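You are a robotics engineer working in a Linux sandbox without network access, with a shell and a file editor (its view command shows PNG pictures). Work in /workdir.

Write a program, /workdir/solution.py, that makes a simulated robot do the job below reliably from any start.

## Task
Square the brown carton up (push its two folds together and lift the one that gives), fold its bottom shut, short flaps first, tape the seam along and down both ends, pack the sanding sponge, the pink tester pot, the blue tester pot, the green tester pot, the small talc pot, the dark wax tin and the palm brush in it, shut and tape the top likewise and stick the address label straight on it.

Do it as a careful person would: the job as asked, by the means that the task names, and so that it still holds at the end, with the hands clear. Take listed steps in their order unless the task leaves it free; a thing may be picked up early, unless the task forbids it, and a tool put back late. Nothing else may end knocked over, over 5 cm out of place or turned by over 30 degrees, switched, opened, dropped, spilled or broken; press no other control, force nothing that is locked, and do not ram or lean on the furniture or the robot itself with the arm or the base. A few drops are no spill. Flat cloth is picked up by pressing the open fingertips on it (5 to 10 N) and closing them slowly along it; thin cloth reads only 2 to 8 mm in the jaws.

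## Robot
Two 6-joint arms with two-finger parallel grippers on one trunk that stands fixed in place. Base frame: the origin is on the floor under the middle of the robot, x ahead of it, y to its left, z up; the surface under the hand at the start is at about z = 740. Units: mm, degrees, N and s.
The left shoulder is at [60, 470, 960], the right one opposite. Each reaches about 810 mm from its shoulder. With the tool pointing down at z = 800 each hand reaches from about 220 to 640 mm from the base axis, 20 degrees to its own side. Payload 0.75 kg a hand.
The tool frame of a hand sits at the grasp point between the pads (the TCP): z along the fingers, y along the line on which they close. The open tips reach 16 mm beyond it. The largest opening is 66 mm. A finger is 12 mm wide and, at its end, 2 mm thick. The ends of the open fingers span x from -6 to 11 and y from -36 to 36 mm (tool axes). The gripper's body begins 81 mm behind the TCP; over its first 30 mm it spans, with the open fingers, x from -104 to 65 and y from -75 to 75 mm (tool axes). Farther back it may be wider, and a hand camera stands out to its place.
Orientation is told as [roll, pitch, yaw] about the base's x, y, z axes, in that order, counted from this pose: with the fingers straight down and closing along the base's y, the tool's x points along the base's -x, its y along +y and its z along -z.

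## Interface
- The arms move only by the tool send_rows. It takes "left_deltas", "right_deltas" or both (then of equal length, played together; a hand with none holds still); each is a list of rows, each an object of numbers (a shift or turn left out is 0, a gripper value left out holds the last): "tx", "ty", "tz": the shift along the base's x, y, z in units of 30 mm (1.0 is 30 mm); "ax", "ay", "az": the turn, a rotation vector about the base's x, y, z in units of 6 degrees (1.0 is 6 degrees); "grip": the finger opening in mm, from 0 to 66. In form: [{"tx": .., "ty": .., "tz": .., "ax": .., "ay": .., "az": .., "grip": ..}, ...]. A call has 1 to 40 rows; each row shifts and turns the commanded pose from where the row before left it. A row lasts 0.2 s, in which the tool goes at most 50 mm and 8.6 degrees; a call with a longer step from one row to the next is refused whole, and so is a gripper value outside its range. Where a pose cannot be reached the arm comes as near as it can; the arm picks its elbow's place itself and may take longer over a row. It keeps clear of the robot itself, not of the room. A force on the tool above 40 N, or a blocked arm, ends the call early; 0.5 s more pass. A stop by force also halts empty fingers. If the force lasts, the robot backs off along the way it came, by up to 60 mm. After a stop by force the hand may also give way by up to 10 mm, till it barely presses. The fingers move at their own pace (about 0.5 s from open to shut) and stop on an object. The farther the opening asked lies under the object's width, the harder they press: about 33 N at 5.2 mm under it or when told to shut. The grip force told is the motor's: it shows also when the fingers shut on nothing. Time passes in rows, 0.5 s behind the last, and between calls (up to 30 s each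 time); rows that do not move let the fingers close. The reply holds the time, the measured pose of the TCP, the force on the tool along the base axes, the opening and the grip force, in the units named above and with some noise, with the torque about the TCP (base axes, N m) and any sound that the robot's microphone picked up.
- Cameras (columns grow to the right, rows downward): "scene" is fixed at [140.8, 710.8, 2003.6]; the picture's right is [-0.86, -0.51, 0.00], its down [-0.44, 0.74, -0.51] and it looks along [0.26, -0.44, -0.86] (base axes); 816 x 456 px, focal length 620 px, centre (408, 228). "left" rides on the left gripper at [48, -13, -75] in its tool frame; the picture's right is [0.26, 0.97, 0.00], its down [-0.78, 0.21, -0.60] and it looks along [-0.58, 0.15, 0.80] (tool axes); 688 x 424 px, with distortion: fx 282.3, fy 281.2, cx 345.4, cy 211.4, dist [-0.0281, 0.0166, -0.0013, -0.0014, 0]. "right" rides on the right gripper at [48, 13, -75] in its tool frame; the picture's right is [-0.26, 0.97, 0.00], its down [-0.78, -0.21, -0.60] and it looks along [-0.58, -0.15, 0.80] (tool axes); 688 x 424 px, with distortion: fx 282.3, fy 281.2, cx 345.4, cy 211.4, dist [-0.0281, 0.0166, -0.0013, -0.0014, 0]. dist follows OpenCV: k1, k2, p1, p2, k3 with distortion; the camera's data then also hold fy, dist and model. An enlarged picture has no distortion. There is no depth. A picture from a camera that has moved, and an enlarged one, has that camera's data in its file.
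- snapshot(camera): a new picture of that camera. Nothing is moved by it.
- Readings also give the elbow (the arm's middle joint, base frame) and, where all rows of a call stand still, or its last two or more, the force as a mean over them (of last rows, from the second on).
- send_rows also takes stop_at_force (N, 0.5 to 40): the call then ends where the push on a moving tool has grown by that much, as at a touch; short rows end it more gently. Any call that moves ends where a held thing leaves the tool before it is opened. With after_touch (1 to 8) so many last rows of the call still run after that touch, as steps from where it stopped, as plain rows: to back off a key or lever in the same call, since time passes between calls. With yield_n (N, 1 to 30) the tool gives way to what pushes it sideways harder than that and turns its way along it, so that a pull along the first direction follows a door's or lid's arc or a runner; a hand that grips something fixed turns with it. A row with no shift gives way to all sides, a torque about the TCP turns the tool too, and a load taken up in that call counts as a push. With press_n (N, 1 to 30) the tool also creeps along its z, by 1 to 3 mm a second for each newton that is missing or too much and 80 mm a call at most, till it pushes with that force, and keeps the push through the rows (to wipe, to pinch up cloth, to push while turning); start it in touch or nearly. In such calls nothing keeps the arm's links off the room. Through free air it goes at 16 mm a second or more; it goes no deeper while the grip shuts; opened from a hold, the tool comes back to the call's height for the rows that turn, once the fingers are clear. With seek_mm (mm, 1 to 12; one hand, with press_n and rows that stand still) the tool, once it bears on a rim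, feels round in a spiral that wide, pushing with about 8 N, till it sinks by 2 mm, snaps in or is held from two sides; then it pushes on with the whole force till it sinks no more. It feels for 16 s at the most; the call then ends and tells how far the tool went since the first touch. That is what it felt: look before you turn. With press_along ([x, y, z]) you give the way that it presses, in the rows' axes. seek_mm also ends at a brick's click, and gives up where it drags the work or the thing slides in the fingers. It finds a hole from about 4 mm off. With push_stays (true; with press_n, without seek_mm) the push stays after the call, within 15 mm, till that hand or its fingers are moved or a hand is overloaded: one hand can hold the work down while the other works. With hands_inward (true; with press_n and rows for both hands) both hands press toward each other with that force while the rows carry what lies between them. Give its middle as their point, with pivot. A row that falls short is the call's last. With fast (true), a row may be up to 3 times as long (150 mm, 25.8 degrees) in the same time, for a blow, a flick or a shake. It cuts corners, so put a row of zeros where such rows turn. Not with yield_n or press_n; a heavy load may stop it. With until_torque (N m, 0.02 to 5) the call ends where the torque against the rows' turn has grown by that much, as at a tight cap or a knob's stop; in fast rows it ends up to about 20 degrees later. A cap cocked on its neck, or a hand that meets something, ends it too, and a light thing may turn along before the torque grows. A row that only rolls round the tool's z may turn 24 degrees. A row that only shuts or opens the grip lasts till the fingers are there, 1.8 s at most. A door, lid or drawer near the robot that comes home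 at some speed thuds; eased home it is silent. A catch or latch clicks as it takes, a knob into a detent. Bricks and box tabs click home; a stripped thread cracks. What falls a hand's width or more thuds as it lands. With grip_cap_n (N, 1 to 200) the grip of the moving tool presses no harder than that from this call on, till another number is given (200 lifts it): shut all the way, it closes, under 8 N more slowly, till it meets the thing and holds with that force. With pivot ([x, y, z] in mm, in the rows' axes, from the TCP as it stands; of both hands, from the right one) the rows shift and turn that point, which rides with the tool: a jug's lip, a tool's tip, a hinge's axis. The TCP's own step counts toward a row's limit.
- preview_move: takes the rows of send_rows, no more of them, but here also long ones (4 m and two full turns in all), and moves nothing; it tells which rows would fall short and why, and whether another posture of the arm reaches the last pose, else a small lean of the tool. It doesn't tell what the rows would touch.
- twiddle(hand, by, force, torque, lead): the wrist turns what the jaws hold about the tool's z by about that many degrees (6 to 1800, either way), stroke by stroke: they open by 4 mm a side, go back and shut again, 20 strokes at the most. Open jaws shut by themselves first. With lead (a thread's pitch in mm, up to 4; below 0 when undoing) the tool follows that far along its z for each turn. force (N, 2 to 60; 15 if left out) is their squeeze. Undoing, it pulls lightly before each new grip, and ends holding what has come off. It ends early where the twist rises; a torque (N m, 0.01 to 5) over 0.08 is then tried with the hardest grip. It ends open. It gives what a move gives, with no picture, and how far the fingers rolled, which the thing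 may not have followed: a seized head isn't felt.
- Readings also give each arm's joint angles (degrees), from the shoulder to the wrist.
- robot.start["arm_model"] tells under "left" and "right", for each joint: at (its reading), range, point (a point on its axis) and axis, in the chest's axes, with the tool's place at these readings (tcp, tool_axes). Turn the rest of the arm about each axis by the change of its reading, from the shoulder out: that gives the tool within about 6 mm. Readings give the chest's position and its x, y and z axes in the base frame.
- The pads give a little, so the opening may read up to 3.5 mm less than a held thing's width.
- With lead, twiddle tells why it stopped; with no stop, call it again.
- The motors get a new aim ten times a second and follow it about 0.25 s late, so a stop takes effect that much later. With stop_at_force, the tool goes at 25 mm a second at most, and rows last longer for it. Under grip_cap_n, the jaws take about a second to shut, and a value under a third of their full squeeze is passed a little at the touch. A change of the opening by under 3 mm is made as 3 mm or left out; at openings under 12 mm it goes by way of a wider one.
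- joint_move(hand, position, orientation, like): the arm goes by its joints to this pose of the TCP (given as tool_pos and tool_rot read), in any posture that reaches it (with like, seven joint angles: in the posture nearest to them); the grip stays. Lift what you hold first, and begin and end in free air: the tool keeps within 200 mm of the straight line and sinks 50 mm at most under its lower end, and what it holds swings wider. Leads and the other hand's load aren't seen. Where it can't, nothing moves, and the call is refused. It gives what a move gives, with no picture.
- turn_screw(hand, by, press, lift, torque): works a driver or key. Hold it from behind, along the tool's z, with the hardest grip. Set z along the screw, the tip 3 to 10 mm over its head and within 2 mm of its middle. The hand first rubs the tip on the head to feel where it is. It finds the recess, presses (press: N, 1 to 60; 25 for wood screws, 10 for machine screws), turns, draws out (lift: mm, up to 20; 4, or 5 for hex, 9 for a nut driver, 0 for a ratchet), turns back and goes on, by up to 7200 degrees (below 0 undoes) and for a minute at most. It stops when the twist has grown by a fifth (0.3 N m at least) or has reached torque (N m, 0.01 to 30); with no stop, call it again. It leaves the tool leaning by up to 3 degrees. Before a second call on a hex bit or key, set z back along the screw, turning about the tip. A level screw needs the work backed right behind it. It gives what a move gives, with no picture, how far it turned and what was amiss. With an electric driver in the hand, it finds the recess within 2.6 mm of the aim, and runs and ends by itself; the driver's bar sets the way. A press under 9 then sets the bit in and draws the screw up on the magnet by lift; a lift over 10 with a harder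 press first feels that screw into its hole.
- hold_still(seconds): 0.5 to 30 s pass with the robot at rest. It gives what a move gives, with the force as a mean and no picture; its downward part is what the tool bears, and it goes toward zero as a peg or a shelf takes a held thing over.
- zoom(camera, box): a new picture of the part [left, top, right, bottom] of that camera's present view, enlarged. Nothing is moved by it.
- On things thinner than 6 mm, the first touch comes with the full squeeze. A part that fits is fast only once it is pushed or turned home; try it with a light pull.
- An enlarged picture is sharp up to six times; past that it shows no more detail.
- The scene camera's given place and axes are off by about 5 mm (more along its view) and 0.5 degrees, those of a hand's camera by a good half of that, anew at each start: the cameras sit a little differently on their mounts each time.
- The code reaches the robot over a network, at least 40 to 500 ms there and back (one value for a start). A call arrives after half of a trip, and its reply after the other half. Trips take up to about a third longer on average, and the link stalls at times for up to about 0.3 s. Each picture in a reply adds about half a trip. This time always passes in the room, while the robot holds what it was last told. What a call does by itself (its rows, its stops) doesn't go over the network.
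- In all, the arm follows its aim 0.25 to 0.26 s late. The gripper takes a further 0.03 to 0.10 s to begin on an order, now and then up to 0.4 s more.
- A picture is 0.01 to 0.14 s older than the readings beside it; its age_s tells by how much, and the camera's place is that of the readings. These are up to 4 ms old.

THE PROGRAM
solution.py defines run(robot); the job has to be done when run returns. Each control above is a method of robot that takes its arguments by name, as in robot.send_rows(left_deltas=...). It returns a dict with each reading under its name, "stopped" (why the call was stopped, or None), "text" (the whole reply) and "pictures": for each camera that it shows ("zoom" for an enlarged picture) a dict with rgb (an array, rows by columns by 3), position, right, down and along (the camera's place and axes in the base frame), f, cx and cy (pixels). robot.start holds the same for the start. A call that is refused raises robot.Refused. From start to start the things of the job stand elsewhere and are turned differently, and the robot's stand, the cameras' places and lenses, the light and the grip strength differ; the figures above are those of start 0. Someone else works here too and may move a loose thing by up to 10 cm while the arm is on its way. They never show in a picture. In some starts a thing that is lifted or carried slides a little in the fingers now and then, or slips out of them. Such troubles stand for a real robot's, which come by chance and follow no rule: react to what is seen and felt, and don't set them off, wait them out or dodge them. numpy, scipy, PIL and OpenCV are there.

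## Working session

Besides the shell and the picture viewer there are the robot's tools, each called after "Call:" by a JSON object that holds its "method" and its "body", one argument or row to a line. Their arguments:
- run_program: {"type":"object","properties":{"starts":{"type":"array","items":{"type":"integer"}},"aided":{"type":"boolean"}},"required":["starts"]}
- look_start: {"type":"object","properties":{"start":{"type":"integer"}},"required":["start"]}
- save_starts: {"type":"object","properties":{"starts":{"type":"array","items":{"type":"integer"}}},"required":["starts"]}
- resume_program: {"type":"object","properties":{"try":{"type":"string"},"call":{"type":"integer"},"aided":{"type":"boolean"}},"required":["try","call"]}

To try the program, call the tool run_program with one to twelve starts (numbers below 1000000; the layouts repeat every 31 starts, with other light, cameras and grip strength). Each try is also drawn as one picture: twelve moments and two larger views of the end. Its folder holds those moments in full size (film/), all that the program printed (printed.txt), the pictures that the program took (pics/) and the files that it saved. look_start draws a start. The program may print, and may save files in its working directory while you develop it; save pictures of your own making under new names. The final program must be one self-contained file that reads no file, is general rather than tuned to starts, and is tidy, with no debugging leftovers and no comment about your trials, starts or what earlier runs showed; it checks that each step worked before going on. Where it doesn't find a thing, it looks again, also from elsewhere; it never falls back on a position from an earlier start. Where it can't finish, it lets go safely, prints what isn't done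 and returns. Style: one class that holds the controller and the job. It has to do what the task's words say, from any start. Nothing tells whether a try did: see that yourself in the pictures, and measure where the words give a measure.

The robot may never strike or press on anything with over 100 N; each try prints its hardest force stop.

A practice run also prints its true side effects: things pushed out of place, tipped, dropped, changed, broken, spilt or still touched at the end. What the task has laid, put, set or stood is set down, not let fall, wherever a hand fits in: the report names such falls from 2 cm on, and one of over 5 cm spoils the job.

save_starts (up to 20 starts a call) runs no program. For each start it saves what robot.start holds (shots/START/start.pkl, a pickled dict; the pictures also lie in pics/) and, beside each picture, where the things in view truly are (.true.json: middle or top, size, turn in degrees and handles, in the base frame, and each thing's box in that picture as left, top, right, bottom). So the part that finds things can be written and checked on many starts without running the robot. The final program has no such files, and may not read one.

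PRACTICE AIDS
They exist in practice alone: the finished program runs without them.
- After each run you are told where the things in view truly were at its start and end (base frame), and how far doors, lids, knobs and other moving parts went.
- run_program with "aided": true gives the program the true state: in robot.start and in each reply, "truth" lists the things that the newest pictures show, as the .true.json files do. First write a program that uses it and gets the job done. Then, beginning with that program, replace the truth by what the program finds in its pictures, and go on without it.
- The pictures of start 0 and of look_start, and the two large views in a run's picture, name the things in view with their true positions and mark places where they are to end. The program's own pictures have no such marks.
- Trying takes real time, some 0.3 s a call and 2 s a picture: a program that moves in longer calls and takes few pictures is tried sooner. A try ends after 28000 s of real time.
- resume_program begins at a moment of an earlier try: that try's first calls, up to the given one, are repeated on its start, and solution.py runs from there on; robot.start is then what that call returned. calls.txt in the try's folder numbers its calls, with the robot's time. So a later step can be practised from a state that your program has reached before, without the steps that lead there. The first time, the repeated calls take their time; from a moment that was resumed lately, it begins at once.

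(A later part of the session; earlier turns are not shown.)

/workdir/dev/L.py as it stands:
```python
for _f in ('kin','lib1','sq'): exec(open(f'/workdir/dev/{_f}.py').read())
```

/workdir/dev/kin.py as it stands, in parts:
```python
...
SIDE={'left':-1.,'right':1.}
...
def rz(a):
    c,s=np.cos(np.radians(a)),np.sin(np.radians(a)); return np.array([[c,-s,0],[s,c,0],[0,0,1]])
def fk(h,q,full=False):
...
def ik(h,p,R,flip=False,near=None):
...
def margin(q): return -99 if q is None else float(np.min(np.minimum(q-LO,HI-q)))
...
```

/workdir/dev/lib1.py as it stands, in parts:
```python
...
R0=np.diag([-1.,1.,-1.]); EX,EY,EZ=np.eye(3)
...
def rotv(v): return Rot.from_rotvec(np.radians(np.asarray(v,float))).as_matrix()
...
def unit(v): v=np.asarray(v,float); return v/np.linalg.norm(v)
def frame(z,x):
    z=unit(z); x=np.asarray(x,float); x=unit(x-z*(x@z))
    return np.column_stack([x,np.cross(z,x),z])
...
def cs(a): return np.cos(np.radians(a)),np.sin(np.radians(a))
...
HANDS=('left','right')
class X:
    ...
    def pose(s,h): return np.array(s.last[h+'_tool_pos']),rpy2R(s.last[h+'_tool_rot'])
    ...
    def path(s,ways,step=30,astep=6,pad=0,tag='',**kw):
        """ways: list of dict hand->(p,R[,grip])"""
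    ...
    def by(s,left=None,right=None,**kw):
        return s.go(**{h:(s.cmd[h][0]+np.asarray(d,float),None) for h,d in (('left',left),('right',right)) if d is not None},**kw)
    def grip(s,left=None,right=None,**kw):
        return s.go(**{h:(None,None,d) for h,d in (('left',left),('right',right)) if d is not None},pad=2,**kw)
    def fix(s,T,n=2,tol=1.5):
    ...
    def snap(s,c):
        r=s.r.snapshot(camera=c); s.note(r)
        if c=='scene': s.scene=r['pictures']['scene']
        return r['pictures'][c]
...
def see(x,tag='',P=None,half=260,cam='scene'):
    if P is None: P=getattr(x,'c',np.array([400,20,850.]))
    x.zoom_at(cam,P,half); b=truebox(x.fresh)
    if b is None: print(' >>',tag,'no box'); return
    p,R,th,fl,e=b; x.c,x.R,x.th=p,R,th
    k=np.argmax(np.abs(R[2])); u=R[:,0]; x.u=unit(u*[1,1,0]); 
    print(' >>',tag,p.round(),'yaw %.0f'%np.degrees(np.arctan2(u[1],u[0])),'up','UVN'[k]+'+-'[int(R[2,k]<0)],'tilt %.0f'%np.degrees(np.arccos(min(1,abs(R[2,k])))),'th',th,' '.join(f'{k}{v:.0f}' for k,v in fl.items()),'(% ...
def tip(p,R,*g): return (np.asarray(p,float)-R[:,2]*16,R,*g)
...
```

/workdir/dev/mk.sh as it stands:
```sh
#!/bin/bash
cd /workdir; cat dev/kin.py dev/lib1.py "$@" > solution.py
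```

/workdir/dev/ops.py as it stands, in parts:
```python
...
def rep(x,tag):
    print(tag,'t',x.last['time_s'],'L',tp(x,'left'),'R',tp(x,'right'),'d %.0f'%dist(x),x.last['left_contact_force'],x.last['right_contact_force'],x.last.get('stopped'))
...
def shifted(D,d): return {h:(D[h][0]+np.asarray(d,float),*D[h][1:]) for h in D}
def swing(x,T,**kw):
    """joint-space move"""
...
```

Call:
{"method": "resume_program", "body": {
  "try": "027_start9",
  "call": 112,
  "aided": true
}}

```text
start 9: the program ran to its end; ended at 154 s after 25 calls; force stops 0; side effects: none; picture: runs/028_start9/film.png
truly, at the start (base frame, mm): brown carton middle [427.0, 141.0, 742.0], turned -87.0 degrees; sanding sponge middle [427.0, 377.0, 752.0], turned 69.0 degrees; brown carton inside top [377.0, 139.0, 828.0], turned -87.0 degrees; pink tester pot middle [332.0, 340.0, 762.0], turned -96.0 degrees; blue tester pot middle [435.0, 478.0, 762.0], turned 137.0 degrees; green tester pot middle [331.0, 558.0, 762.0], turned 155.0 degrees; small talc pot middle [517.0, 519.0, 762.0], turned -69.0 degrees; dark wax tin middle [302.0, 414.0, 753.0], turned -56.0 degrees; palm brush middle [270.0, 278.0, 761.0], turned 70.0 degrees; address label middle [518.0, -369.0, 815.0], turned -87.0 degrees; brown carton back bottom flap middle [337.0, -34.0, 752.0], turned to 0.0 degrees (shut 90.0, open 0.0); brown carton front bottom flap middle [328.0, 136.0, 742.0], turned to 0.0 degrees (shut 90.0, open 0.0); brown carton left bottom flap middle [330.0, 171.0, 749.0], turned to 0.0 degrees (shut 90.0, open 0.0); brown carton back wall middle [436.0, -28.0, 752.0], turned to 178.0 degrees (shut 90.0, open 0.0); brown carton left wall middle [425.0, 176.0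, 749.0], turned to 2.0 degrees (shut 90.0, open 0.0); brown carton back top flap middle [534.0, -23.0, 752.0], turned to 0.0 degrees (shut 90.0, open 0.0)
truly, at the end (base frame, mm): brown carton middle [278.0, 18.0, 881.0], turned -85.0 degrees; sanding sponge middle [427.0, 377.0, 752.0], turned 69.0 degrees; brown carton inside top [364.0, 26.0, 931.0], turned -85.0 degrees; pink tester pot middle [332.0, 340.0, 762.0], turned -96.0 degrees; blue tester pot middle [435.0, 478.0, 762.0], turned 137.0 degrees; green tester pot middle [331.0, 558.0, 762.0], turned 155.0 degrees; small talc pot middle [517.0, 519.0, 762.0], turned -69.0 degrees; dark wax tin middle [302.0, 414.0, 753.0], turned -56.0 degrees; palm brush middle [270.0, 278.0, 761.0], turned 70.0 degrees; address label middle [518.0, -369.0, 815.0], turned -87.0 degrees; brown carton right bottom flap middle [372.0, -57.0, 952.0], turned to 63.5 degrees (shut 90.0, open 0.0); brown carton left bottom flap middle [357.0, 107.0, 948.0], turned to 69.8 degrees (shut 90.0, open 0.0); brown carton left wall middle [354.0, 147.0, 881.0], turned to 89.7 degrees (shut 90.0, open 0.0); brown carton right wall middle [375.0, -96.0, 881.0], turned to 89.7 degrees (shut 90.0, open 0.0); brown carton back bottom flap middle [451.0, 33.0, 980.0], turned to 0.0 degrees (shut 90.0, open 0.0); brown carton front bottom flap middle [278.0, 18.0, 980.0], turned to 0.2 degrees (shut 90.0, open 0.0)
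truly, parts that move: brown carton back bottom flap turns from 90 (shut) to 0 (open) degrees: 0 at the start, 0 to 0 on the way, 0 at the end; brown carton front bottom flap turns from 90 (shut) to 0 (open) degrees: 0 at the start, 0 to 1 on the way, 0.2 at the end; brown carton left bottom flap turns from 90 (shut) to 0 (open) degrees: 0 at the start, -2.1 to 131.5 on the way, 69.8 at the end; brown carton back wall turns from 90 (shut) to 0 (open) degrees: 178 at the start, 89.8 to 178 on the way, 90 at the end; brown carton left wall turns from 90 (shut) to 0 (open) degrees: 2 at the start, 2 to 90.1 on the way, 89.7 at the end; brown carton back top flap turns from 90 (shut) to 0 (open) degrees: 0 at the start, 0 to 0 on the way, 0 at the end; brown carton right bottom flap turns from 90 (shut) to 0 (open) degrees: -6.7 at the start, -10.9 to 119.8 on the way, 63.5 at the end; brown carton right wall turns from 90 (shut) to 0 (open) degrees: 85.3 at the start, 85.3 to 90.2 on the way, 89.7 at the end
 >> start [361.  31. 881.] yaw -84 up V- tilt 0 th 89.2 fb0 bb0 lb18 rb17  
 >> 15 [361.  31. 881.] yaw -84 up V- tilt 0 th 89.2 fb0 bb0 lb18 rb17  
 >> 30 [361.  28. 881.] yaw -84 up V- tilt 0 th 87.8 fb0 bb0 lb27 rb24  
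 >> 45 [364.  27. 881.] yaw -85 up V- tilt 0 th 88.5 fb0 bb0 lb41 rb36  
 >> 60 [366.  26. 881.] yaw -85 up V- tilt 0 th 89.4 fb0 bb0 lb59 rb51  
 >> 75 [366.  26. 881.] yaw -85 up V- tilt 0 th 89.9 fb0 bb0 lb76 rb69  
 >> 90 [365.  26. 881.] yaw -85 up V- tilt 0 th 90.0 fb0 bb0 lb94 rb86  
 >> 105 [365.  26. 881.] yaw -85 up V- tilt 0 th 90.1 fb0 bb0 lb110 rb103  
 >> 122 [364.  26. 881.] yaw -85 up V- tilt 0 th 90.0 fb0 lb132 rb120  
over t 149.7 L [351.5  94.7 913.1] R [363.  -34.5 911.8] d 130 [-4.1, 1.9, 2.4] [-6.4, -5.1, 2.3] None
 >> rest [364.  26. 881.] yaw -85 up V- tilt 0 th 89.7 fb0 bb0 lb70 rb64
```

```bash
cd /workdir; tail -1 runs/028_start9/calls.txt; cat >> dev/ops.py <<'EOF'
def leanR(u,s,tilt):
    ct,st=cs(tilt); return frame(-EZ*ct-s*u*st,s*u)
def longs(x,H):
    c,u=x.c.copy(),x.u; c[2]=H; v=np.cross(EZ,u)
    def T(a,tilt,U,out=0,r=62):
        ca,sa=cs(a); D={}
        for h in HANDS:
            s=SIDE[h]; p=c+s*v*(85-r*sa+10*ca+out)+EZ*(r*ca+4*sa)+s*u*U
            D[h]=tip(p,leanR(u,s,tilt),0)
        return D
    x.path([shifted(T(0,48,30,30),EZ*50),T(0,48,0,28)]); x.fix({h:t[:2] for h,t in T(0,48,0,25).items()})
    for a,t,U in ((0,48,0),(10,48,0),(20,48,0),(30,47,5),(45,45,10),(60,42,20),(75,38,30),(90,35,40)):
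        x.path([T(a,t,U)],step=8,pad=1); see(x,a)
    rep(x,'down')
    x.by(left=[0,0,-8],right=[0,0,-8],step=4); see(x,'press'); rep(x,'')
    x.path([{'left':tip(c-50*u-10*v+EZ*16,leanR(u,-1,35))},{'left':tip(c-50*u+EZ*16,leanR(u,-1,35),66)}],pad=2,step=8); see(x,'open')
    x.by(left=[0,0,-24],step=4); x.by(right=u*60+EZ*80); see(x,'held'); rep(x,'')
EOF
cat > dev/e.py <<'EOF'
def run(robot):
    x=X(robot); x.verbose=False
    see(x,'start')
    longs(x,936.5)
EOF
dev/mk.sh dev/sq.py dev/ops.py dev/e.py
```

```text
137 153.8 s zoom
```

Call:
{"method": "resume_program", "body": {
  "try": "028_start9",
  "call": 136,
  "aided": true
}}

```text
start 9: the program ran to its end; ended at 178 s after 28 calls; force stops 0; side effects: kit carton front bottom is still touched; picture: runs/029_start9/film.png
truly, at the start (base frame, mm): brown carton middle [427.0, 141.0, 742.0], turned -87.0 degrees; sanding sponge middle [427.0, 377.0, 752.0], turned 69.0 degrees; brown carton inside top [377.0, 139.0, 828.0], turned -87.0 degrees; pink tester pot middle [332.0, 340.0, 762.0], turned -96.0 degrees; blue tester pot middle [435.0, 478.0, 762.0], turned 137.0 degrees; green tester pot middle [331.0, 558.0, 762.0], turned 155.0 degrees; small talc pot middle [517.0, 519.0, 762.0], turned -69.0 degrees; dark wax tin middle [302.0, 414.0, 753.0], turned -56.0 degrees; palm brush middle [270.0, 278.0, 761.0], turned 70.0 degrees; address label middle [518.0, -369.0, 815.0], turned -87.0 degrees; brown carton back bottom flap middle [337.0, -34.0, 752.0], turned to 0.0 degrees (shut 90.0, open 0.0); brown carton front bottom flap middle [328.0, 136.0, 742.0], turned to 0.0 degrees (shut 90.0, open 0.0); brown carton left bottom flap middle [330.0, 171.0, 749.0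], turned to 0.0 degrees (shut 90.0, open 0.0); brown carton back wall middle [436.0, -28.0, 752.0], turned to 178.0 degrees (shut 90.0, open 0.0); brown carton left wall middle [425.0, 176.0, 749.0], turned to 2.0 degrees (shut 90.0, open 0.0); brown carton back top flap middle [534.0, -23.0, 752.0], turned to 0.0 degrees (shut 90.0, open 0.0)
truly, at the end (base frame, mm): brown carton middle [360.0, 63.0, 881.0], turned -142.0 degrees; sanding sponge middle [427.0, 377.0, 752.0], turned 69.0 degrees; brown carton inside top [413.0, -5.0, 931.0], turned -142.0 degrees; pink tester pot middle [332.0, 340.0, 762.0], turned -96.0 degrees; blue tester pot middle [435.0, 478.0, 762.0], turned 137.0 degrees; green tester pot middle [331.0, 558.0, 762.0], turned 155.0 degrees; small talc pot middle [517.0, 519.0, 762.0], turned -69.0 degrees; dark wax tin middle [302.0, 414.0, 753.0], turned -56.0 degrees; palm brush middle [270.0, 278.0, 761.0], turned 70.0 degrees; brown carton front bottom flap middle [361.0, 62.0, 980.0], turned to 2.4 degrees (shut 90.0, open 0.0); brown carton back bottom flap middle [466.0, -73.0, 980.0], turned to 1.4 degrees (shut 90.0, open 0.0); brown carton right bottom flap middle [348.0, -56.0, 953.0], turned to 63.5 degrees (shut 90.0, open 0.0); brown carton right wall middle [317.0, -80.0, 881.0], turned to 90.1 degrees (shut 90.0, open 0.0); brown carton left bottom flap middle [478.0, 44.0, 948.0], turned to 69.7 degrees (shut 90.0, open 0.0); brown carton front top flap middle [360.0, 63.0, 783.0], turned to -0.6 degrees (shut 90.0, open 0.0); brown carton back wall middle [467.0, -74.0, 881.0], turned to 89.9 degrees (shut 90.0, open 0.0)
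truly, parts that move: brown carton back bottom flap turns from 90 (shut) to 0 (open) degrees: 0 at the start, 0 to 5.9 on the way, 1.4 at the end; brown carton front bottom flap turns from 90 (shut) to 0 (open) degrees: 0 at the start, 0 to 6 on the way, 2.4 at the end; brown carton left bottom flap turns from 90 (shut) to 0 (open) degrees: 0 at the start, 0 to 131.5 on the way, 69.7 at the end; brown carton back wall turns from 90 (shut) to 0 (open) degrees: 178 at the start, 88.5 to 178 on the way, 89.9 at the end; brown carton left wall turns from 90 (shut) to 0 (open) degrees: 2 at the start, 2 to 91.5 on the way, 89.8 at the end; brown carton back top flap turns from 90 (shut) to 0 (open) degrees: 0 at the start, 0 to 0 on the way, 0 at the end; brown carton right bottom flap turns from 90 (shut) to 0 (open) degrees: 17.2 at the start, 17.2 to 119.8 on the way, 63.5 at the end; brown carton right wall turns from 90 (shut) to 0 (open) degrees: 89.2 at the start, 87.8 to 91.5 on the way, 90.1 at the end
 >> start [364.  26. 881.] yaw -85 up V- tilt 0 th 89.7 fb0 bb0 lb70 rb64  
 >> 0 [364.  24. 881.] yaw -92 up V- tilt 0 th 91.5 fb2 bb2 lb70 rb63  
 >> 10 [366.  21. 881.] yaw -94 up V- tilt 0 th 90.3 fb4 bb6 lb70 rb64  
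 >> 20 [368.  16. 881.] yaw -97 up V- tilt 0 th 90.2 fb5 bb6 lb70 rb64  
 >> 30 [366.  11. 881.] yaw -101 up V- tilt 0 th 90.2 fb5 bb6 lb70 rb64  
 >> 45 [368.   4. 881.] yaw -105 up V- tilt 0 th 90.2 fb5 bb6 lb70 rb64  
 >> 60 [364.  -1. 881.] yaw -109 up V- tilt 0 th 89.7 fb6 bb5 lb70 rb64  
 >> 75 [365.  -6. 881.] yaw -113 up V- tilt 0 th 89.7 fb6 bb5 lb70 rb64  
 >> 90 [367.  -9. 881.] yaw -115 up V- tilt 0 th 89.8 fb6 bb5 lb70 rb64  
down t 170.7 L [284.4  34.5 963.3] R [451.1 -49.8 976.6] d 187 [-20.1, 4.0, 15.2] [23.5, 0.5, 20.0] None
 >> press [368.  -9. 881.] yaw -115 up V- tilt 0 th 89.8 fb6 bb5 lb70 rb64  
 t 172.0 L [286.1  34.5 961.4] R [452.6 -53.7 967.5] d 188 [-20.7, 4.1, 24.1] [21.8, -4.0, 18.8] None
 >> open [413.  -3. 881.] yaw -141 up V- tilt 0 th 90.4 fb4 bb5 lb70 rb64  stopped in row 6 (right hand): the arm was blocked (hand on something 
 >> held [413.  -5. 881.] yaw -142 up V- tilt 0 th 90.1 fb2 ft-1 bb1 lb70 rb64  
 t 177.5 L [312.2  59.8 941.2] R [ 469.4 -125.8 1027.8] d 258 [0.0, -0.1, 3.9] [1.1, 1.5, -5.4] None
```

```bash
cd /workdir; cat > dev/e.py <<'EOF'
def run(robot):
    x=X(robot); x.verbose=False
    see(x,'start')
    c,u=x.c.copy(),x.u; c[2]=933
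    def T(a,tilt,r=62):
        ca,sa=cs(a); D={}
        for h in HANDS:
            s=SIDE[h]; p=c+s*u*(120-r*sa+6*ca)+EZ*(r*ca+6*sa); ct,st=cs(tilt)
            D[h]=tip(p,frame(-EZ*ct-s*u*st,-s*u),40)
        return D
    swing(x,shifted(T(50,30),EZ*70)); x.path([T(50,30)]); x.fix({h:t[:2] for h,t in T(50,30).items()})
    x.path([T(a,t) for a,t in ((70,30),(90,30),(110,25),(125,18))],step=10,pad=2); see(x,'125')
    robot.hold_still(seconds=20)
    x.path([T(a,t) for a,t in ((110,25),(90,30),(55,30))],step=10); see(x,'rest')
    x.path([T(a,t) for a,t in ((70,30),(90,30),(110,25),(125,18))],step=10,pad=2)
    for a,t in ((140,10),(155,3),(170,0),(180,0)):
        x.path([T(a,t)],step=6,pad=2); see(x,a); rep(x,'')
    x.path([T(a,t) for a,t in ((155,3),(140,10),(110,25),(90,30),(55,30))],step=10); see(x,'rest')
    robot.hold_still(seconds=10); see(x,'rest')
EOF
dev/mk.sh dev/sq.py dev/ops.py dev/e.py
```

```text
(no output)
```

Call:
{"method": "resume_program", "body": {
  "try": "028_start9",
  "call": 136,
  "aided": true
}}

```text
start 9: the program ran to its end; ended at 216 s after 24 calls; force stops 0; side effects: none; picture: runs/030_start9/film.png
truly, at the start (base frame, mm): brown carton middle [427.0, 141.0, 742.0], turned -87.0 degrees; sanding sponge middle [427.0, 377.0, 752.0], turned 69.0 degrees; brown carton inside top [377.0, 139.0, 828.0], turned -87.0 degrees; pink tester pot middle [332.0, 340.0, 762.0], turned -96.0 degrees; blue tester pot middle [435.0, 478.0, 762.0], turned 137.0 degrees; green tester pot middle [331.0, 558.0, 762.0], turned 155.0 degrees; small talc pot middle [517.0, 519.0, 762.0], turned -69.0 degrees; dark wax tin middle [302.0, 414.0, 753.0], turned -56.0 degrees; palm brush middle [270.0, 278.0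, 761.0], turned 70.0 degrees; address label middle [518.0, -369.0, 815.0], turned -87.0 degrees; brown carton back bottom flap middle [337.0, -34.0, 752.0], turned to 0.0 degrees (shut 90.0, open 0.0); brown carton front bottom flap middle [328.0, 136.0, 742.0], turned to 0.0 degrees (shut 90.0, open 0.0); brown carton left bottom flap middle [330.0, 171.0, 749.0], turned to 0.0 degrees (shut 90.0, open 0.0); brown carton back wall middle [436.0, -28.0, 752.0], turned to 178.0 degrees (shut 90.0, open 0.0); brown carton left wall middle [425.0, 176.0, 749.0], turned to 2.0 degrees (shut 90.0, open 0.0); brown carton back top flap middle [534.0, -23.0, 752.0], turned to 0.0 degrees (shut 90.0, open 0.0)
truly, at the end (base frame, mm): brown carton middle [275.0, 20.0, 881.0], turned -85.0 degrees; sanding sponge middle [427.0, 377.0, 752.0], turned 69.0 degrees; brown carton inside top [361.0, 28.0, 931.0], turned -85.0 degrees; pink tester pot middle [332.0, 340.0, 762.0], turned -96.0 degrees; blue tester pot middle [435.0, 478.0, 762.0], turned 137.0 degrees; green tester pot middle [331.0, 558.0, 762.0], turned 155.0 degrees; small talc pot middle [517.0, 519.0, 762.0], turned -69.0 degrees; dark wax tin middle [302.0, 414.0, 753.0], turned -56.0 degrees; palm brush middle [270.0, 278.0, 761.0], turned 70.0 degrees; address label middle [518.0, -369.0, 815.0], turned -87.0 degrees; brown carton left bottom flap middle [354.0, 105.0, 928.0], turned to 96.4 degrees (shut 90.0, open 0.0); brown carton right bottom flap middle [369.0, -52.0, 930.0], turned to 94.8 degrees (shut 90.0, open 0.0); brown carton left wall middle [351.0, 148.0, 881.0], turned to 89.2 degrees (shut 90.0, open 0.0); brown carton right wall middle [372.0, -95.0, 881.0], turned to 89.2 degrees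 (shut 90.0, open 0.0); brown carton back bottom flap middle [448.0, 33.0, 980.0], turned to 0.0 degrees (shut 90.0, open 0.0); brown carton front bottom flap middle [275.0, 20.0, 980.0], turned to 0.2 degrees (shut 90.0, open 0.0)
truly, parts that move: brown carton back bottom flap turns from 90 (shut) to 0 (open) degrees: 0 at the start, 0 to 0 on the way, 0 at the end; brown carton front bottom flap turns from 90 (shut) to 0 (open) degrees: 0 at the start, 0 to 0.2 on the way, 0.2 at the end; brown carton left bottom flap turns from 90 (shut) to 0 (open) degrees: 0 at the start, 0 to 163.7 on the way, 96.4 at the end; brown carton back wall turns from 90 (shut) to 0 (open) degrees: 178 at the start, 90.3 to 178 on the way, 91.2 at the end; brown carton left wall turns from 90 (shut) to 0 (open) degrees: 2 at the start, 2 to 89.7 on the way, 89.2 at the end; brown carton back top flap turns from 90 (shut) to 0 (open) degrees: 0 at the start, 0 to 0 on the way, 0 at the end; brown carton right bottom flap turns from 90 (shut) to 0 (open) degrees: 63.5 at the start, 63.5 to 161.8 on the way, 94.8 at the end; brown carton right wall turns from 90 (shut) to 0 (open) degrees: 89.7 at the start, 88.8 to 89.7 on the way, 89.2 at the end
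 >> start [364.  26. 881.] yaw -85 up V- tilt 0 th 89.7 fb0 bb0 lb70 rb64  
 >> 125 [364.  25. 881.] yaw -85 up V- tilt 0 th 89.5 fb0 lb126 rb118  
 >> rest [365.  26. 881.] yaw -85 up V- tilt 0 th 88.9 fb0 bb0 lb74 rb71  
 >> 140 [365.  26. 881.] yaw -85 up V- tilt 0 th 88.8 lb139 lt-0 rb134  
 t 195.8 L [352.3 100.7 897.3] R [363.1 -49.9 897.2] d 151 [-4.7, 4.4, 1.5] [-7.4, -6.4, 0.5] None
 >> 155 [365.  26. 881.] yaw -85 up V- tilt 0 th 88.8 lb155 lt-0 rb152 rt0 (4) 
 t 197.7 L [350.6 112.9 885.9] R [363.4 -62.5 886.3] d 176 [-5.2, 4.1, 1.0] [-7.9, -6.1, -0.5] None
 >> 170 [363.  26. 881.] yaw -85 up V- tilt 0 th 89.0 lb164 lt-0 rb162 rt0 (4) 
 t 199.6 L [347.3 120.4 881.3] R [363.  -70.3 882.2] d 191 [1.5, -5.8, 1.5] [-0.7, 5.4, 5.1] None
 >> 180 [355.  26. 881.] yaw -85 up V- tilt 0 th 89.3 lb163 lt-0 rb161 rt0 (4) 
 t 201.2 L [340.5 120.3 881.2] R [355.3 -70.  881.6] d 191 [8.4, -22.6, 8.2] [5.9, 20.6, 9.6] None
 >> rest [362.  26. 881.] yaw -85 up V- tilt 0 th 89.2 fb0 bb0 lb96 rb95  
 >> rest [362.  26. 881.] yaw -85 up V- tilt 0 th 89.2 fb0 bb0 lb96 rb95
```

```bash
cd /workdir; tail -1 runs/030_start9/calls.txt; python3 - <<'EOF'
s=open('dev/ops.py').read()
s=s.replace("x.path([shifted(T(0,48,30,30),EZ*50),T(0,48,0,28)]); x.fix({h:t[:2] for h,t in T(0,48,0,25).items()})","x.by(left=[0,20,70],right=[0,-20,70]); swing(x,shifted(T(0,48,30,35),EZ*60)); x.path([T(0,48,0,35)]); x.fix({h:t[:2] for h,t in T(0,48,0,30).items()})")
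s=s.replace("((0,48,0),(10,48,0),(20,48,0),(30,47,5),(45,45,10),(60,42,20),(75,38,30),(90,35,40))","((0,48,-12),(15,48,-10),(30,47,0),(45,45,10),(60,42,20),(75,38,30),(90,35,40))")
open('dev/ops.py','w').write(s)
EOF
cat > dev/e.py <<'EOF'
def run(robot):
    x=X(robot); x.verbose=False
    see(x,'start')
    longs(x,936.5)
EOF
dev/mk.sh dev/sq.py dev/ops.py dev/e.py
```

```text
160 216.1 s zoom
```

Call:
{"method": "resume_program", "body": {
  "try": "030_start9",
  "call": 158,
  "aided": true
}}

```text
start 9: the program ran to its end; ended at 237 s after 28 calls; force stops 0; side effects: kit carton is still touched; kit carton left bottom is still touched; picture: runs/031_start9/film.png
truly, at the start (base frame, mm): brown carton middle [427.0, 141.0, 742.0], turned -87.0 degrees; sanding sponge middle [427.0, 377.0, 752.0], turned 69.0 degrees; brown carton inside top [377.0, 139.0, 828.0], turned -87.0 degrees; pink tester pot middle [332.0, 340.0, 762.0], turned -96.0 degrees; blue tester pot middle [435.0, 478.0, 762.0], turned 137.0 degrees; green tester pot middle [331.0, 558.0, 762.0], turned 155.0 degrees; small talc pot middle [517.0, 519.0, 762.0], turned -69.0 degrees; dark wax tin middle [302.0, 414.0, 753.0], turned -56.0 degrees; palm brush middle [270.0, 278.0, 761.0], turned 70.0 degrees; address label middle [518.0, -369.0, 815.0], turned -87.0 degrees; brown carton back bottom flap middle [337.0, -34.0, 752.0], turned to 0.0 degrees (shut 90.0, open 0.0); brown carton front bottom flap middle [328.0, 136.0, 742.0], turned to 0.0 degrees (shut 90.0, open 0.0); brown carton left bottom flap middle [330.0, 171.0, 749.0], turned to 0.0 degrees (shut 90.0, open 0.0); brown carton back wall middle [436.0, -28.0, 752.0], turned to 178.0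 degrees (shut 90.0, open 0.0); brown carton left wall middle [425.0, 176.0, 749.0], turned to 2.0 degrees (shut 90.0, open 0.0); brown carton back top flap middle [534.0, -23.0, 752.0], turned to 0.0 degrees (shut 90.0, open 0.0)
truly, at the end (base frame, mm): brown carton middle [233.0, 99.0, 881.0], turned -118.0 degrees; sanding sponge middle [427.0, 377.0, 752.0], turned 69.0 degrees; brown carton inside top [309.0, 58.0, 931.0], turned -118.0 degrees; pink tester pot middle [332.0, 340.0, 762.0], turned -96.0 degrees; blue tester pot middle [435.0, 478.0, 762.0], turned 137.0 degrees; green tester pot middle [331.0, 558.0, 762.0], turned 155.0 degrees; small talc pot middle [517.0, 519.0, 762.0], turned -69.0 degrees; dark wax tin middle [302.0, 414.0, 753.0], turned -56.0 degrees; palm brush middle [270.0, 278.0, 761.0], turned 70.0 degrees; brown carton left bottom flap middle [347.0, 130.0, 913.0], turned to 118.6 degrees (shut 90.0, open 0.0); brown carton back bottom flap middle [381.0, 15.0, 980.0], turned to 4.3 degrees (shut 90.0, open 0.0); brown carton left wall middle [366.0, 163.0, 881.0], turned to 88.6 degrees (shut 90.0, open 0.0); brown carton back wall middle [383.0, 13.0, 881.0], turned to 91.4 degrees (shut 90.0, open 0.0); brown carton front bottom flap middle [253.0, 88.0, 974.0], turned to 32.2 degrees (shut 90.0, open 0.0); brown carton right bottom flap middle [271.0, -13.0, 930.0], turned to 94.6 degrees (shut 90.0, open 0.0); brown carton left top flap middle [366.0, 163.0, 787.0], turned to -0.0 degrees (shut 90.0, open 0.0)
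truly, parts that move: brown carton back bottom flap turns from 90 (shut) to 0 (open) degrees: 0 at the start, 0 to 15.9 on the way, 4.3 at the end; brown carton front bottom flap turns from 90 (shut) to 0 (open) degrees: 0 at the start, 0 to 57.1 on the way, 32.2 at the end; brown carton left bottom flap turns from 90 (shut) to 0 (open) degrees: 0 at the start, 0 to 163.7 on the way, 118.6 at the end; brown carton back wall turns from 90 (shut) to 0 (open) degrees: 178 at the start, 87.9 to 178 on the way, 91.4 at the end; brown carton left wall turns from 90 (shut) to 0 (open) degrees: 2 at the start, 2 to 92.1 on the way, 88.6 at the end; brown carton back top flap turns from 90 (shut) to 0 (open) degrees: 0 at the start, 0 to 0 on the way, 0 at the end; brown carton right bottom flap turns from 90 (shut) to 0 (open) degrees: 63.5 at the start, 63.5 to 161.8 on the way, 94.6 at the end; brown carton right wall turns from 90 (shut) to 0 (open) degrees: 89.7 at the start, 87.7 to 92.1 on the way, 88.7 at the end
 >> start [361.  26. 881.] yaw -85 up V- tilt 0 th 89.2 fb0 bb0 lb96 rb95  
 >> 0 [362.  24. 881.] yaw -89 up V- tilt 0 th 92.1 fb15 bb12 lb96 rb95  
 >> 15 [360.  22. 881.] yaw -95 up V- tilt 0 th 92.1 fb25 bb16 lb96 rb95  
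 >> 30 [351.  21. 881.] yaw -98 up V- tilt 0 th 88.1 fb36 bb16 lb96 rb95  
 >> 45 [338.  24. 881.] yaw -107 up V- tilt 0 th 87.7 fb57 bb15 lb96 rb95  
 >> 60 [307.  52. 882.] yaw -118 up V- tilt 1 th 87.7 fb32 bb4 lb96 rb95  
 >> 75 [308.  53. 881.] yaw -119 up V- tilt 0 th 87.7 fb32 bb4 lb96 rb95  
 >> 90 [308.  53. 881.] yaw -119 up V- tilt 0 th 87.7 fb33 bb4 lb96 rb95  
down t 229.6 L [358.   69.6 953.4] R [366.7 -22.5 940.8] d 93 [-1.9, 0.5, 3.4] [10.4, 9.1, 0.9] None
 >> press [305.  58. 882.] yaw -117 up V- tilt 1 th 87.7 fb40 bb5 lb96 rb95  
 t 230.8 L [359.4  70.9 947.2] R [365.2 -22.3 934.9] d 94 [0.5, -0.8, 6.4] [10.0, 9.0, 1.9] None
 >> open [308.  57. 882.] yaw -118 up V- tilt 0 th 88.7 fb32 bb4 lb96 rb95  
 >> held [308.  56. 881.] yaw -118 up V- tilt 0 th 88.6 fb32 bb4 lb118 lt-0 rb95  
 t 236.8 L [382.4  83.7 942.2] R [ 369.   -80.1 1009.7] d 178 [0.5, -0.3, 6.1] [1.5, 1.3, -4.2] None
```

```bash
cd /workdir; python3 - <<'EOF'
s=open('dev/ops.py').read()
s=s[:s.index('def leanR')]
s+='''def leanR(u,s,tilt,cam=-1):
    ct,st=cs(tilt); return frame(-EZ*ct-s*u*st,cam*s*u)
def longs(x,H):
    c,u=x.c.copy(),x.u; c[2]=H; v=np.cross(EZ,u)
    def far(a,tilt,U,out=0,r=64):
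        ca,sa=cs(a); return tip(c+v*(85-r*sa+12*ca+out)+EZ*(r*ca+4*sa)+u*U,leanR(u,1,tilt),0)
    def near(a,U,r=60,off=33):
        ca,sa=cs(a); return tip(c-v*(85-r*sa+4*ca-off)+EZ*(r*ca+4*sa)+u*U,leanR(u,-1,30))
    x.by(left=[0,20,70],right=[0,-20,70])
    T={'left':(*near(0,-40,125,2),60),'right':far(0,42,40,35,120)}
    swing(x,T); x.fix({h:t[:2] for h,t in T.items()})
    T={'left':near(0,-20,48,2),'right':far(0,42,10,35)}
    x.path([T],step=15); x.fix({h:t[:2] for h,t in T.items()},n=1); x.grip(left=0); see(x,'held')
    for a,t,U in ((0,42,10),(20,42,10),(45,42,20),(70,38,35),(90,35,50)):
        x.path([{'right':far(a,t,U,r=64-a/9)}],step=8,pad=1); see(x,a)
    x.by(right=[0,0,-14],step=4); see(x,'press'); rep(x,'')
    x.grip(left=66)
    for a,U in ((0,-25),(20,-30),(45,-40),(70,-50),(90,-55)):
        x.path([{'left':near(a,U,r=62-a/9)}],step=8,pad=1); see(x,a)
    x.by(left=[0,0,-14],step=4); x.by(right=u*60+EZ*80); see(x,'held'); rep(x,'')
'''
open('dev/ops.py','w').write(s)
EOF
dev/mk.sh dev/sq.py dev/ops.py dev/e.py
```

```text
(no output)
```

Call:
{"method": "resume_program", "body": {
  "try": "030_start9",
  "call": 158,
  "aided": true
}}

```text
start 9: the program ran to its end; ended at 241 s after 36 calls; force stops 0; side effects: kit carton front bottom is still touched; picture: runs/032_start9/film.png
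truly, at the start (base frame, mm): brown carton middle [427.0, 141.0, 742.0], turned -87.0 degrees; sanding sponge middle [427.0, 377.0, 752.0], turned 69.0 degrees; brown carton inside top [377.0, 139.0, 828.0], turned -87.0 degrees; pink tester pot middle [332.0, 340.0, 762.0], turned -96.0 degrees; blue tester pot middle [435.0, 478.0, 762.0], turned 137.0 degrees; green tester pot middle [331.0, 558.0, 762.0], turned 155.0 degrees; small talc pot middle [517.0, 519.0, 762.0], turned -69.0 degrees; dark wax tin middle [302.0, 414.0, 753.0], turned -56.0 degrees; palm brush middle [270.0, 278.0, 761.0], turned 70.0 degrees; address label middle [518.0, -369.0, 815.0], turned -87.0 degrees; brown carton back bottom flap middle [337.0, -34.0, 752.0], turned to 0.0 degrees (shut 90.0, open 0.0); brown carton front bottom flap middle [328.0, 136.0, 742.0], turned to 0.0 degrees (shut 90.0, open 0.0); brown carton left bottom flap middle [330.0, 171.0, 749.0], turned to 0.0 degrees (shut 90.0, open 0.0); brown carton back wall middle [436.0, -28.0, 752.0], turned to 178.0 degrees (shut 90.0, open 0.0); brown carton left wall middle [425.0, 176.0, 749.0], turned to 2.0 degrees (shut 90.0, open 0.0); brown carton back top flap middle [534.0, -23.0, 752.0], turned to 0.0 degrees (shut 90.0, open 0.0)
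truly, at the end (base frame, mm): brown carton middle [311.0, 32.0, 881.0], turned -113.0 degrees; sanding sponge middle [427.0, 377.0, 752.0], turned 69.0 degrees; brown carton inside top [391.0, -1.0, 931.0], turned -113.0 degrees; pink tester pot middle [332.0, 340.0, 762.0], turned -96.0 degrees; blue tester pot middle [435.0, 478.0, 762.0], turned 137.0 degrees; green tester pot middle [331.0, 558.0, 762.0], turned 155.0 degrees; small talc pot middle [517.0, 519.0, 762.0], turned -69.0 degrees; dark wax tin middle [302.0, 414.0, 753.0], turned -56.0 degrees; palm brush middle [270.0, 278.0, 761.0], turned 70.0 degrees; address label middle [518.0, -369.0, 815.0], turned -87.0 degrees; brown carton front bottom flap middle [311.0, 32.0, 980.0], turned to 0.7 degrees (shut 90.0, open 0.0); brown carton left bottom flap middle [418.0, 70.0, 928.0], turned to 96.2 degrees (shut 90.0, open 0.0); brown carton right bottom flap middle [361.0, -77.0, 930.0], turned to 94.6 degrees (shut 90.0, open 0.0); brown carton back bottom flap middle [439.0, -28.0, 966.0], turned to 47.7 degrees (shut 90.0, open 0.0); brown carton left wall middle [436.0, 109.0, 881.0], turned to 87.7 degrees (shut 90.0, open 0.0); brown carton right wall middle [343.0, -116.0, 881.0], turned to 87.7 degrees (shut 90.0, open 0.0)
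truly, parts that move: brown carton back bottom flap turns from 90 (shut) to 0 (open) degrees: 0 at the start, 0 to 82.5 on the way, 47.7 at the end; brown carton front bottom flap turns from 90 (shut) to 0 (open) degrees: 0 at the start, -1.8 to 10.8 on the way, 0.7 at the end; brown carton left bottom flap turns from 90 (shut) to 0 (open) degrees: 0 at the start, 0 to 96.4 on the way, 96.2 at the end; brown carton back wall turns from 90 (shut) to 0 (open) degrees: 178 at the start, 89.1 to 178 on the way, 92.3 at the end; brown carton left wall turns from 90 (shut) to 0 (open) degrees: 2 at the start, 2 to 90.9 on the way, 87.7 at the end; brown carton back top flap turns from 90 (shut) to 0 (open) degrees: 0 at the start, 0 to 0.3 on the way, 0.3 at the end; brown carton right bottom flap turns from 90 (shut) to 0 (open) degrees: 94.8 at the start, 94.6 to 94.8 on the way, 94.6 at the end; brown carton right wall turns from 90 (shut) to 0 (open) degrees: 89.2 at the start, 87.7 to 90.9 on the way, 87.7 at the end
 >> start [361.  27. 881.] yaw -85 up V- tilt 0 th 89.2 fb0 bb0 lb96 lt-0 rb95  
  !! swing no IK right [ 497.4  -12.3 1068.4] [None, None]
  !! IK right 4 [ 497.4  -12.3 1068.4] None
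  !! IK right 0 [ 504.1   -7.7 1064.1] None
  !! IK right 0 [ 509.8   -4.  1057.4] None
  !! IK right 0 [ 507.3   -0.4 1049.9] None
  !! IK right 0 [ 511.6   28.9 1014.6] None
 >> held [367.  21. 882.] yaw -88 up V- tilt 1 th 87.7 fb-1 bb0 lb96 rb95  
  !! IK right 0 [ 504.2   26.8 1014.3] None
 >> 0 [361.  16. 882.] yaw -90 up V- tilt 0 th 87.7 fb-2 bb8 lb96 rb95  
 >> 20 [357.  12. 882.] yaw -91 up V- tilt 1 th 87.7 fb-1 bb15 lb96 rb95  
 >> 45 [353.   8. 881.] yaw -93 up V- tilt 0 th 87.7 fb-1 bb32 lb96 rb95  
 >> 70 [351.   7. 881.] yaw -93 up V- tilt 0 th 87.7 fb-1 bb48 lb96 rb95  
 >> 90 [351.   7. 881.] yaw -93 up V- tilt 0 th 87.7 fb-1 bb67 lb96 rb95  
 >> press [351.   7. 881.] yaw -93 up V- tilt 0 th 87.7 fb-1 bb77 lb96 rb95  
 t 226.4 L [261.3  33.1 983.1] R [382.7 -31.6 953. ] d 141 [-2.6, -1.1, 3.8] [5.6, 4.8, 7.3] None
 >> 0 [351.   7. 881.] yaw -94 up V- tilt 0 th 87.7 fb4 bb78 lb96 rb95  
 >> 20 [357.   6. 881.] yaw -97 up V- tilt 0 th 88.0 fb9 bb78 lb96 rb95  
 >> 45 [371.   6. 881.] yaw -105 up V- tilt 0 th 89.1 fb11 bb80 lb96 rb95  
 >> 70 [383.   3. 881.] yaw -112 up V- tilt 0 th 90.7 fb5 bb81 lb96 rb95  
 >> 90 [385.   3. 881.] yaw -113 up V- tilt 0 th 90.9 fb2 bb82 lb96 rb95  
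 >> held [389.  -4. 881.] yaw -112 up V- tilt 0 th 87.7 fb1 bb48 lb96 rb95  
 t 240.6 L [358.1  73.4 960.7] R [ 383.4  -92.  1012.1] d 175 [-0.1, -0.7, 21.1] [0.9, 1.0, -5.5] None
```

```bash
cd /workdir; cat dev/an1.py | head -40; cat dev/an2.py | head -40; cat shots/9/pics/000_left.true.json | head -c 1500; echo; cat shots/9/pics/000_left.json
```

```text
import sys,pickle,json,cv2; sys.path.insert(0,'dev')
import numpy as np
from scipy.optimize import least_squares
from scipy.spatial.transform import Rotation as Rot
np.set_printoptions(precision=1,suppress=True,linewidth=200,formatter={'float':'{:5.1f}'.format})
def camR(c): 
    M=np.array([c['right'],c['down'],c['along']]).T; U,_,V=np.linalg.svd(M); return U@V
def proj(c,P,p,R):
    d=(P-p)@R; K=np.array([[c['f'],0,c['cx']],[0,c.get('fy',c['f']),c['cy']],[0,0,1]])
    return cv2.projectPoints(d,np.zeros(3),np.zeros(3),K,np.array(c.get('dist',[0,0,0,0,0]),float))[0][:,0]
th=np.linspace(0,2*np.pi,24,endpoint=False)
for s in range(20):
    st=pickle.load(open(f'shots/{s}/start.pkl','rb')); out=f'{s:2d}'
    for cam in ('left','scene'):
        c=st['pictures'][cam]; H,W=c['rgb'].shape[:2]
        T=[t for t in json.load(open(f'shots/{s}/pics/000_{cam}.true.json'))['things'] if 'box' in t and ('pot' in t['name'] or 'tin' in t['name'])]
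        if len(T)<4: out+=' few'; continue
        pts=[np.array([[t['centre'][0]+t['size'][0]/2*np.cos(a),t['centre'][1]+t['size'][0]/2*np.sin(a),z] for a in th for z in t['foot_top_z']]) for t in T]
        def res(x):
            R=Rot.from_rotvec(np.radians(x[3:])).as_matrix()@camR(c); r=[]
            for t,P in zip(T,pts):
                uv=proj(c,P,c['position']+x[:3],R); r+=list(np.r_[uv.min(0),uv.max(0)]-t['box'])
            return np.r_[r,x[:3]/(30 if cam=='left' else 5)]
        o=least_squares(res,np.zeros(6),loss='soft_l1',f_scale=0.7)
        out+=f' {cam} n={len(T)} dp {o.x[:3]} dR {o.x[3:]} med {np.median(np.abs(o.fun)):.2f}'
    print(out)
import sys,pickle,json,cv2,glob; sys.path.insert(0,'dev')
import numpy as np
def proj(c,P):
    d=P-c['position']; z=d@c['along']
    return np.stack([c['cx']+c['f']*(d@c['right'])/z,c['cy']+c['f']*(d@c['down'])/z],-1)
def ortho(c,z,x0,x1,y0,y1,res=2):
    xs=np.arange(x1,x0,-res); ys=np.arange(y1,y0,-res)
    P=np.stack(np.broadcast_arrays(xs[:,None],ys[None,:],z),-1).astype(float)
    uv=proj(c,P).astype(np.float32)
    return cv2.remap(c['rgb'],uv[...,0],uv[...,1],cv2.INTER_LINEAR)
def truth(s):
    T={}
    for f in glob.glob(f'shots/{s}/pics/*.true.json'):
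        for t in json.load(open(f))['things']: T[t['name']]=t
    return T
if __name__=='__main__':
  ims=[]
  for s in range(20):
    st=pickle.load(open(f'shots/{s}/start.pkl','rb')); T=truth(s)
    i=T['brown carton inside']; a=np.radians(i['yaw']); u=np.array([np.cos(a),np.sin(a)]); v=np.array([-u[1],u[0]])
    c=np.array(i['top'][:2])+49.5*v
    im=ortho(st['pictures']['scene'],742.,100,760,-620,660,3.2)
    L=T['address label']['centre']
    out=f"{s:2d} c {c.round()} yaw {i['yaw']} c-L {(c-L[:2]).round()} "
    for k,t in T.items():
        if 'size' in t and 'centre' in t and t['centre'][2]<770 and 'carton' not in k and ('pot' in k or 'tin' in k or 'brush' in k or 'sponge' in k or 'gun' in k):
            d=np.array(t['centre'][:2])-c; U,V=d@u,d@v
            if U>-215 or 'gun' in k: out+=f" {k.split()[-1]}({U:.0f},{V:.0f})"+(f"y{t['yaw']}" if 'gun' in k else '')
    print(out)
    cv2.putText(im,str(s),(5,20),0,0.7,(255,255,0),2); ims.append(im)
  M=np.vstack([np.hstack(ims[i:i+4]) for i in range(0,20,4)])
  cv2.imwrite('tmp/m.png',M[...,::-1])
{"time_s": 0.0, "things": [{"name": "brown carton", "centre": [427.0, 141.0, 742.0], "size": [240.0, 111.0, 4.0], "yaw": -87.0, "tilt": 0, "foot_top_z": [740.0, 743.0], "box": [11, 61, 212, 142]}, {"name": "sanding sponge", "centre": [427.0, 377.0, 752.0], "size": [90.0, 50.0, 25.0], "yaw": 69.0, "tilt": 0, "foot_top_z": [740.0, 765.0], "box": [262, 124, 341, 191]}, {"name": "brown carton inside", "top": [377.0, 139.0, 828.0], "size": [228.0, 158.0], "yaw": -87.0}, {"name": "pink tester pot", "centre": [332.0, 340.0, 762.0], "size": [44.0, 44.0, 44.0], "yaw": -96.0, "tilt": 0, "foot_top_z": [740.0, 784.0], "box": [255, 53, 300, 105]}, {"name": "blue tester pot", "centre": [435.0, 478.0, 762.0], "size": [44.0, 44.0, 44.0],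 "yaw": 137.0, "tilt": 0, "foot_top_z": [740.0, 784.0], "box": [358, 159, 394, 201]}, {"name": "green tester pot", "centre": [331.0, 558.0, 762.0], "size": [44.0, 44.0, 44.0], "yaw": 155.0, "tilt": 0, "foot_top_z": [740.0, 784.0], "box": [437, 95, 486, 140]}, {"name": "small talc pot", "centre": [517.0, 519.0, 762.0], "size": [52.0, 52.0, 44.0], "yaw": -69.0, "tilt": 0, "foot_top_z": [740.0, 784.0], "box": [368, 206, 405, 249]}, {"name": "dark wax tin", "centre": [302.0, 414.0, 753.0], "size": [54.0, 54.0, 26.0], "yaw": -56.0, "tilt": 0, "foot_top_z": [740.0, 766.0], "box": [327, 34, 378, 91]}, {"name": "palm brush", "centre": [270.0, 278.0, 761.0], "size": [38.0, 38.0, 43.0], "yaw": 70.0, "tilt": 0, "foot_top_z": [740.0, 783.0], "box": [190, -5, 241, 18]}, {
{"position": [257.8, 362.5, 1090.1], "right": [-0.254, 0.9671, 0.008], "down": [0.7821, 0.2006, 0.5899], "along": [0.569, 0.156, -0.8075], "f": 282.3, "cx": 345.4, "cy": 211.4, "fy": 281.2, "dist": [-0.0281, 0.0166, -0.0013, -0.0014, 0], "model": "radial", "age_s": 0.037}
```

```bash
cd /workdir; cat > dev/e.py <<'EOF'
def run(robot):
    x=X(robot); x.verbose=False; rng=np.random.default_rng(3); log=[]
    park={h:(np.array([330,-SIDE[h]*560,1050.]),R0) for h in HANDS}
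    for h in HANDS:
        x.last=robot.joint_move(hand=h,position=[float(v) for v in park[h][0]],orientation=[0,0,0]); x.cmd[h]=park[h]
    def rec(h,pic=None):
        r=x.last; log.append(dict(h=h,cmd=x.cmd[h],q=x.q(h),F=r[h+'_contact_force'],M=r[h+'_wrist_torque'],pose=x.pose(h),t=r['time_s'],pic=pic,truth=x.fresh if pic else None))
    for h in HANDS:
        s=SIDE[h]; n=0
        while n<22:
            p=np.array([rng.uniform(250,520),-s*rng.uniform(-40,330),rng.uniform(900,1040)])
            R=rotv([rng.uniform(-60,60),rng.uniform(-55,35),0])@rz(rng.uniform(-170,170))@R0
            q=ik(h,p,R)
            if margin(q)<12 or q[2]<30: continue
            cp=p+R@[48,13*s,-75]; d=unit(np.array([400,200 if h=='left' else 120,740])-cp)
            if d@(R@[-.58,-.15*s,.8])<0.85 or d@(R@[.78,.21*s,.6])>0.1: continue
            q0=ik(h,*x.cmd[h],near=x.q(h))
            P=[fk(h,q0+(q-q0)*t,True) for t in np.linspace(0,1,12)]
            if min(min(a[0][2],a[3][2]-30) for a in P)<895 or max(max(a[0][0],a[3][0]) for a in P)>560 or min(a[0][0] for a in P)<230: continue
            m=int(np.abs(q-q0).max()/6)+1
            x.path([{h:fk(h,q0+(q-q0)*i/m)} for i in range(1,m+1)],step=45,astep=8.4); rec(h)
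            for k in range(2):
                dq=rng.choice([-1,1],6)*rng.uniform(1,5,6); q=q+dq
                x.path([{h:fk(h,q)}],step=15,astep=3)
                if k==0: rec(h)
            rec(h,x.snap(h)); n+=1
        swing(x,{h:park[h]})
    log.append(dict(h='scene',pic=x.snap('scene'),truth=x.fresh))
    pickle.dump(log,open('cal.pkl','wb'))
EOF
dev/mk.sh dev/sq.py dev/ops.py dev/e.py
```

```text
(no output)
```

Call:
{"method": "run_program", "body": {
  "starts": [9,3],
  "aided": true
}}

```text
start 9: the simulator could not run this start; take another

start 3: the simulator could not run this start; take another
```

```bash
cd /workdir; ls -la runs | tail -4; ls runs/03[3-9]* 2>/dev/null | head -20; python3 -c "import ast;ast.parse(open('solution.py').read())"; df -h /workdir /tmp | tail -2; free -m
```

```text
drwxr-xr-x  4 agent agent 4096 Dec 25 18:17 031_start9
drwxr-xr-x  4 agent agent 4096 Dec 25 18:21 032_start9
drwxr-xr-x  4 agent agent 4096 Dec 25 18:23 033_start3
drwxr-xr-x  4 agent agent 4096 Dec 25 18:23 033_start9
runs/033_start3:
pics
printed.txt
solution.py

runs/033_start9:
pics
printed.txt
solution.py
/dev/vda        252G  1.8G   80G   3% /
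/dev/vda        252G  1.8G   80G   3% /
               total        used        free      shared  buff/cache   available
Mem:            3984         245        3810          13         100        3738
Swap:              0           0           0
```

```bash
cd /workdir; ls -la --time-style=full-iso runs/033_start9/pics | tail -3; ls runs/033_start9/pics | wc -l; ls runs/033_start3/pics | wc -l; cat runs/033_start9/printed.txt | head; cat > tmp/t.py <<'EOF'
exec(open('dev/L.py').read())
for h in HANDS:
    p=np.array([330,-SIDE[h]*560,1050.]); q=ik(h,p,R0); print(q, fk(h,q,True)[3])
EOF
timeout 20 python3 tmp/t.py
```

```text
-rw-r--r-- 1 agent agent 381279 1970-01-01 00:00:00.000000000 +0000 007_left.png
-rw-r--r-- 1 agent agent    276 1970-01-01 00:00:00.000000000 +0000 012_left.json
-rw-r--r-- 1 agent agent 397207 1970-01-01 00:00:00.000000000 +0000 012_left.png
10
10
[-18.4 -14.1 107.   -0.   87.  -18.4] [ 330.  560. 1250.]
[-18.4 -14.1 107.    0.   87.  -18.4] [ 330. -560. 1250.]
```

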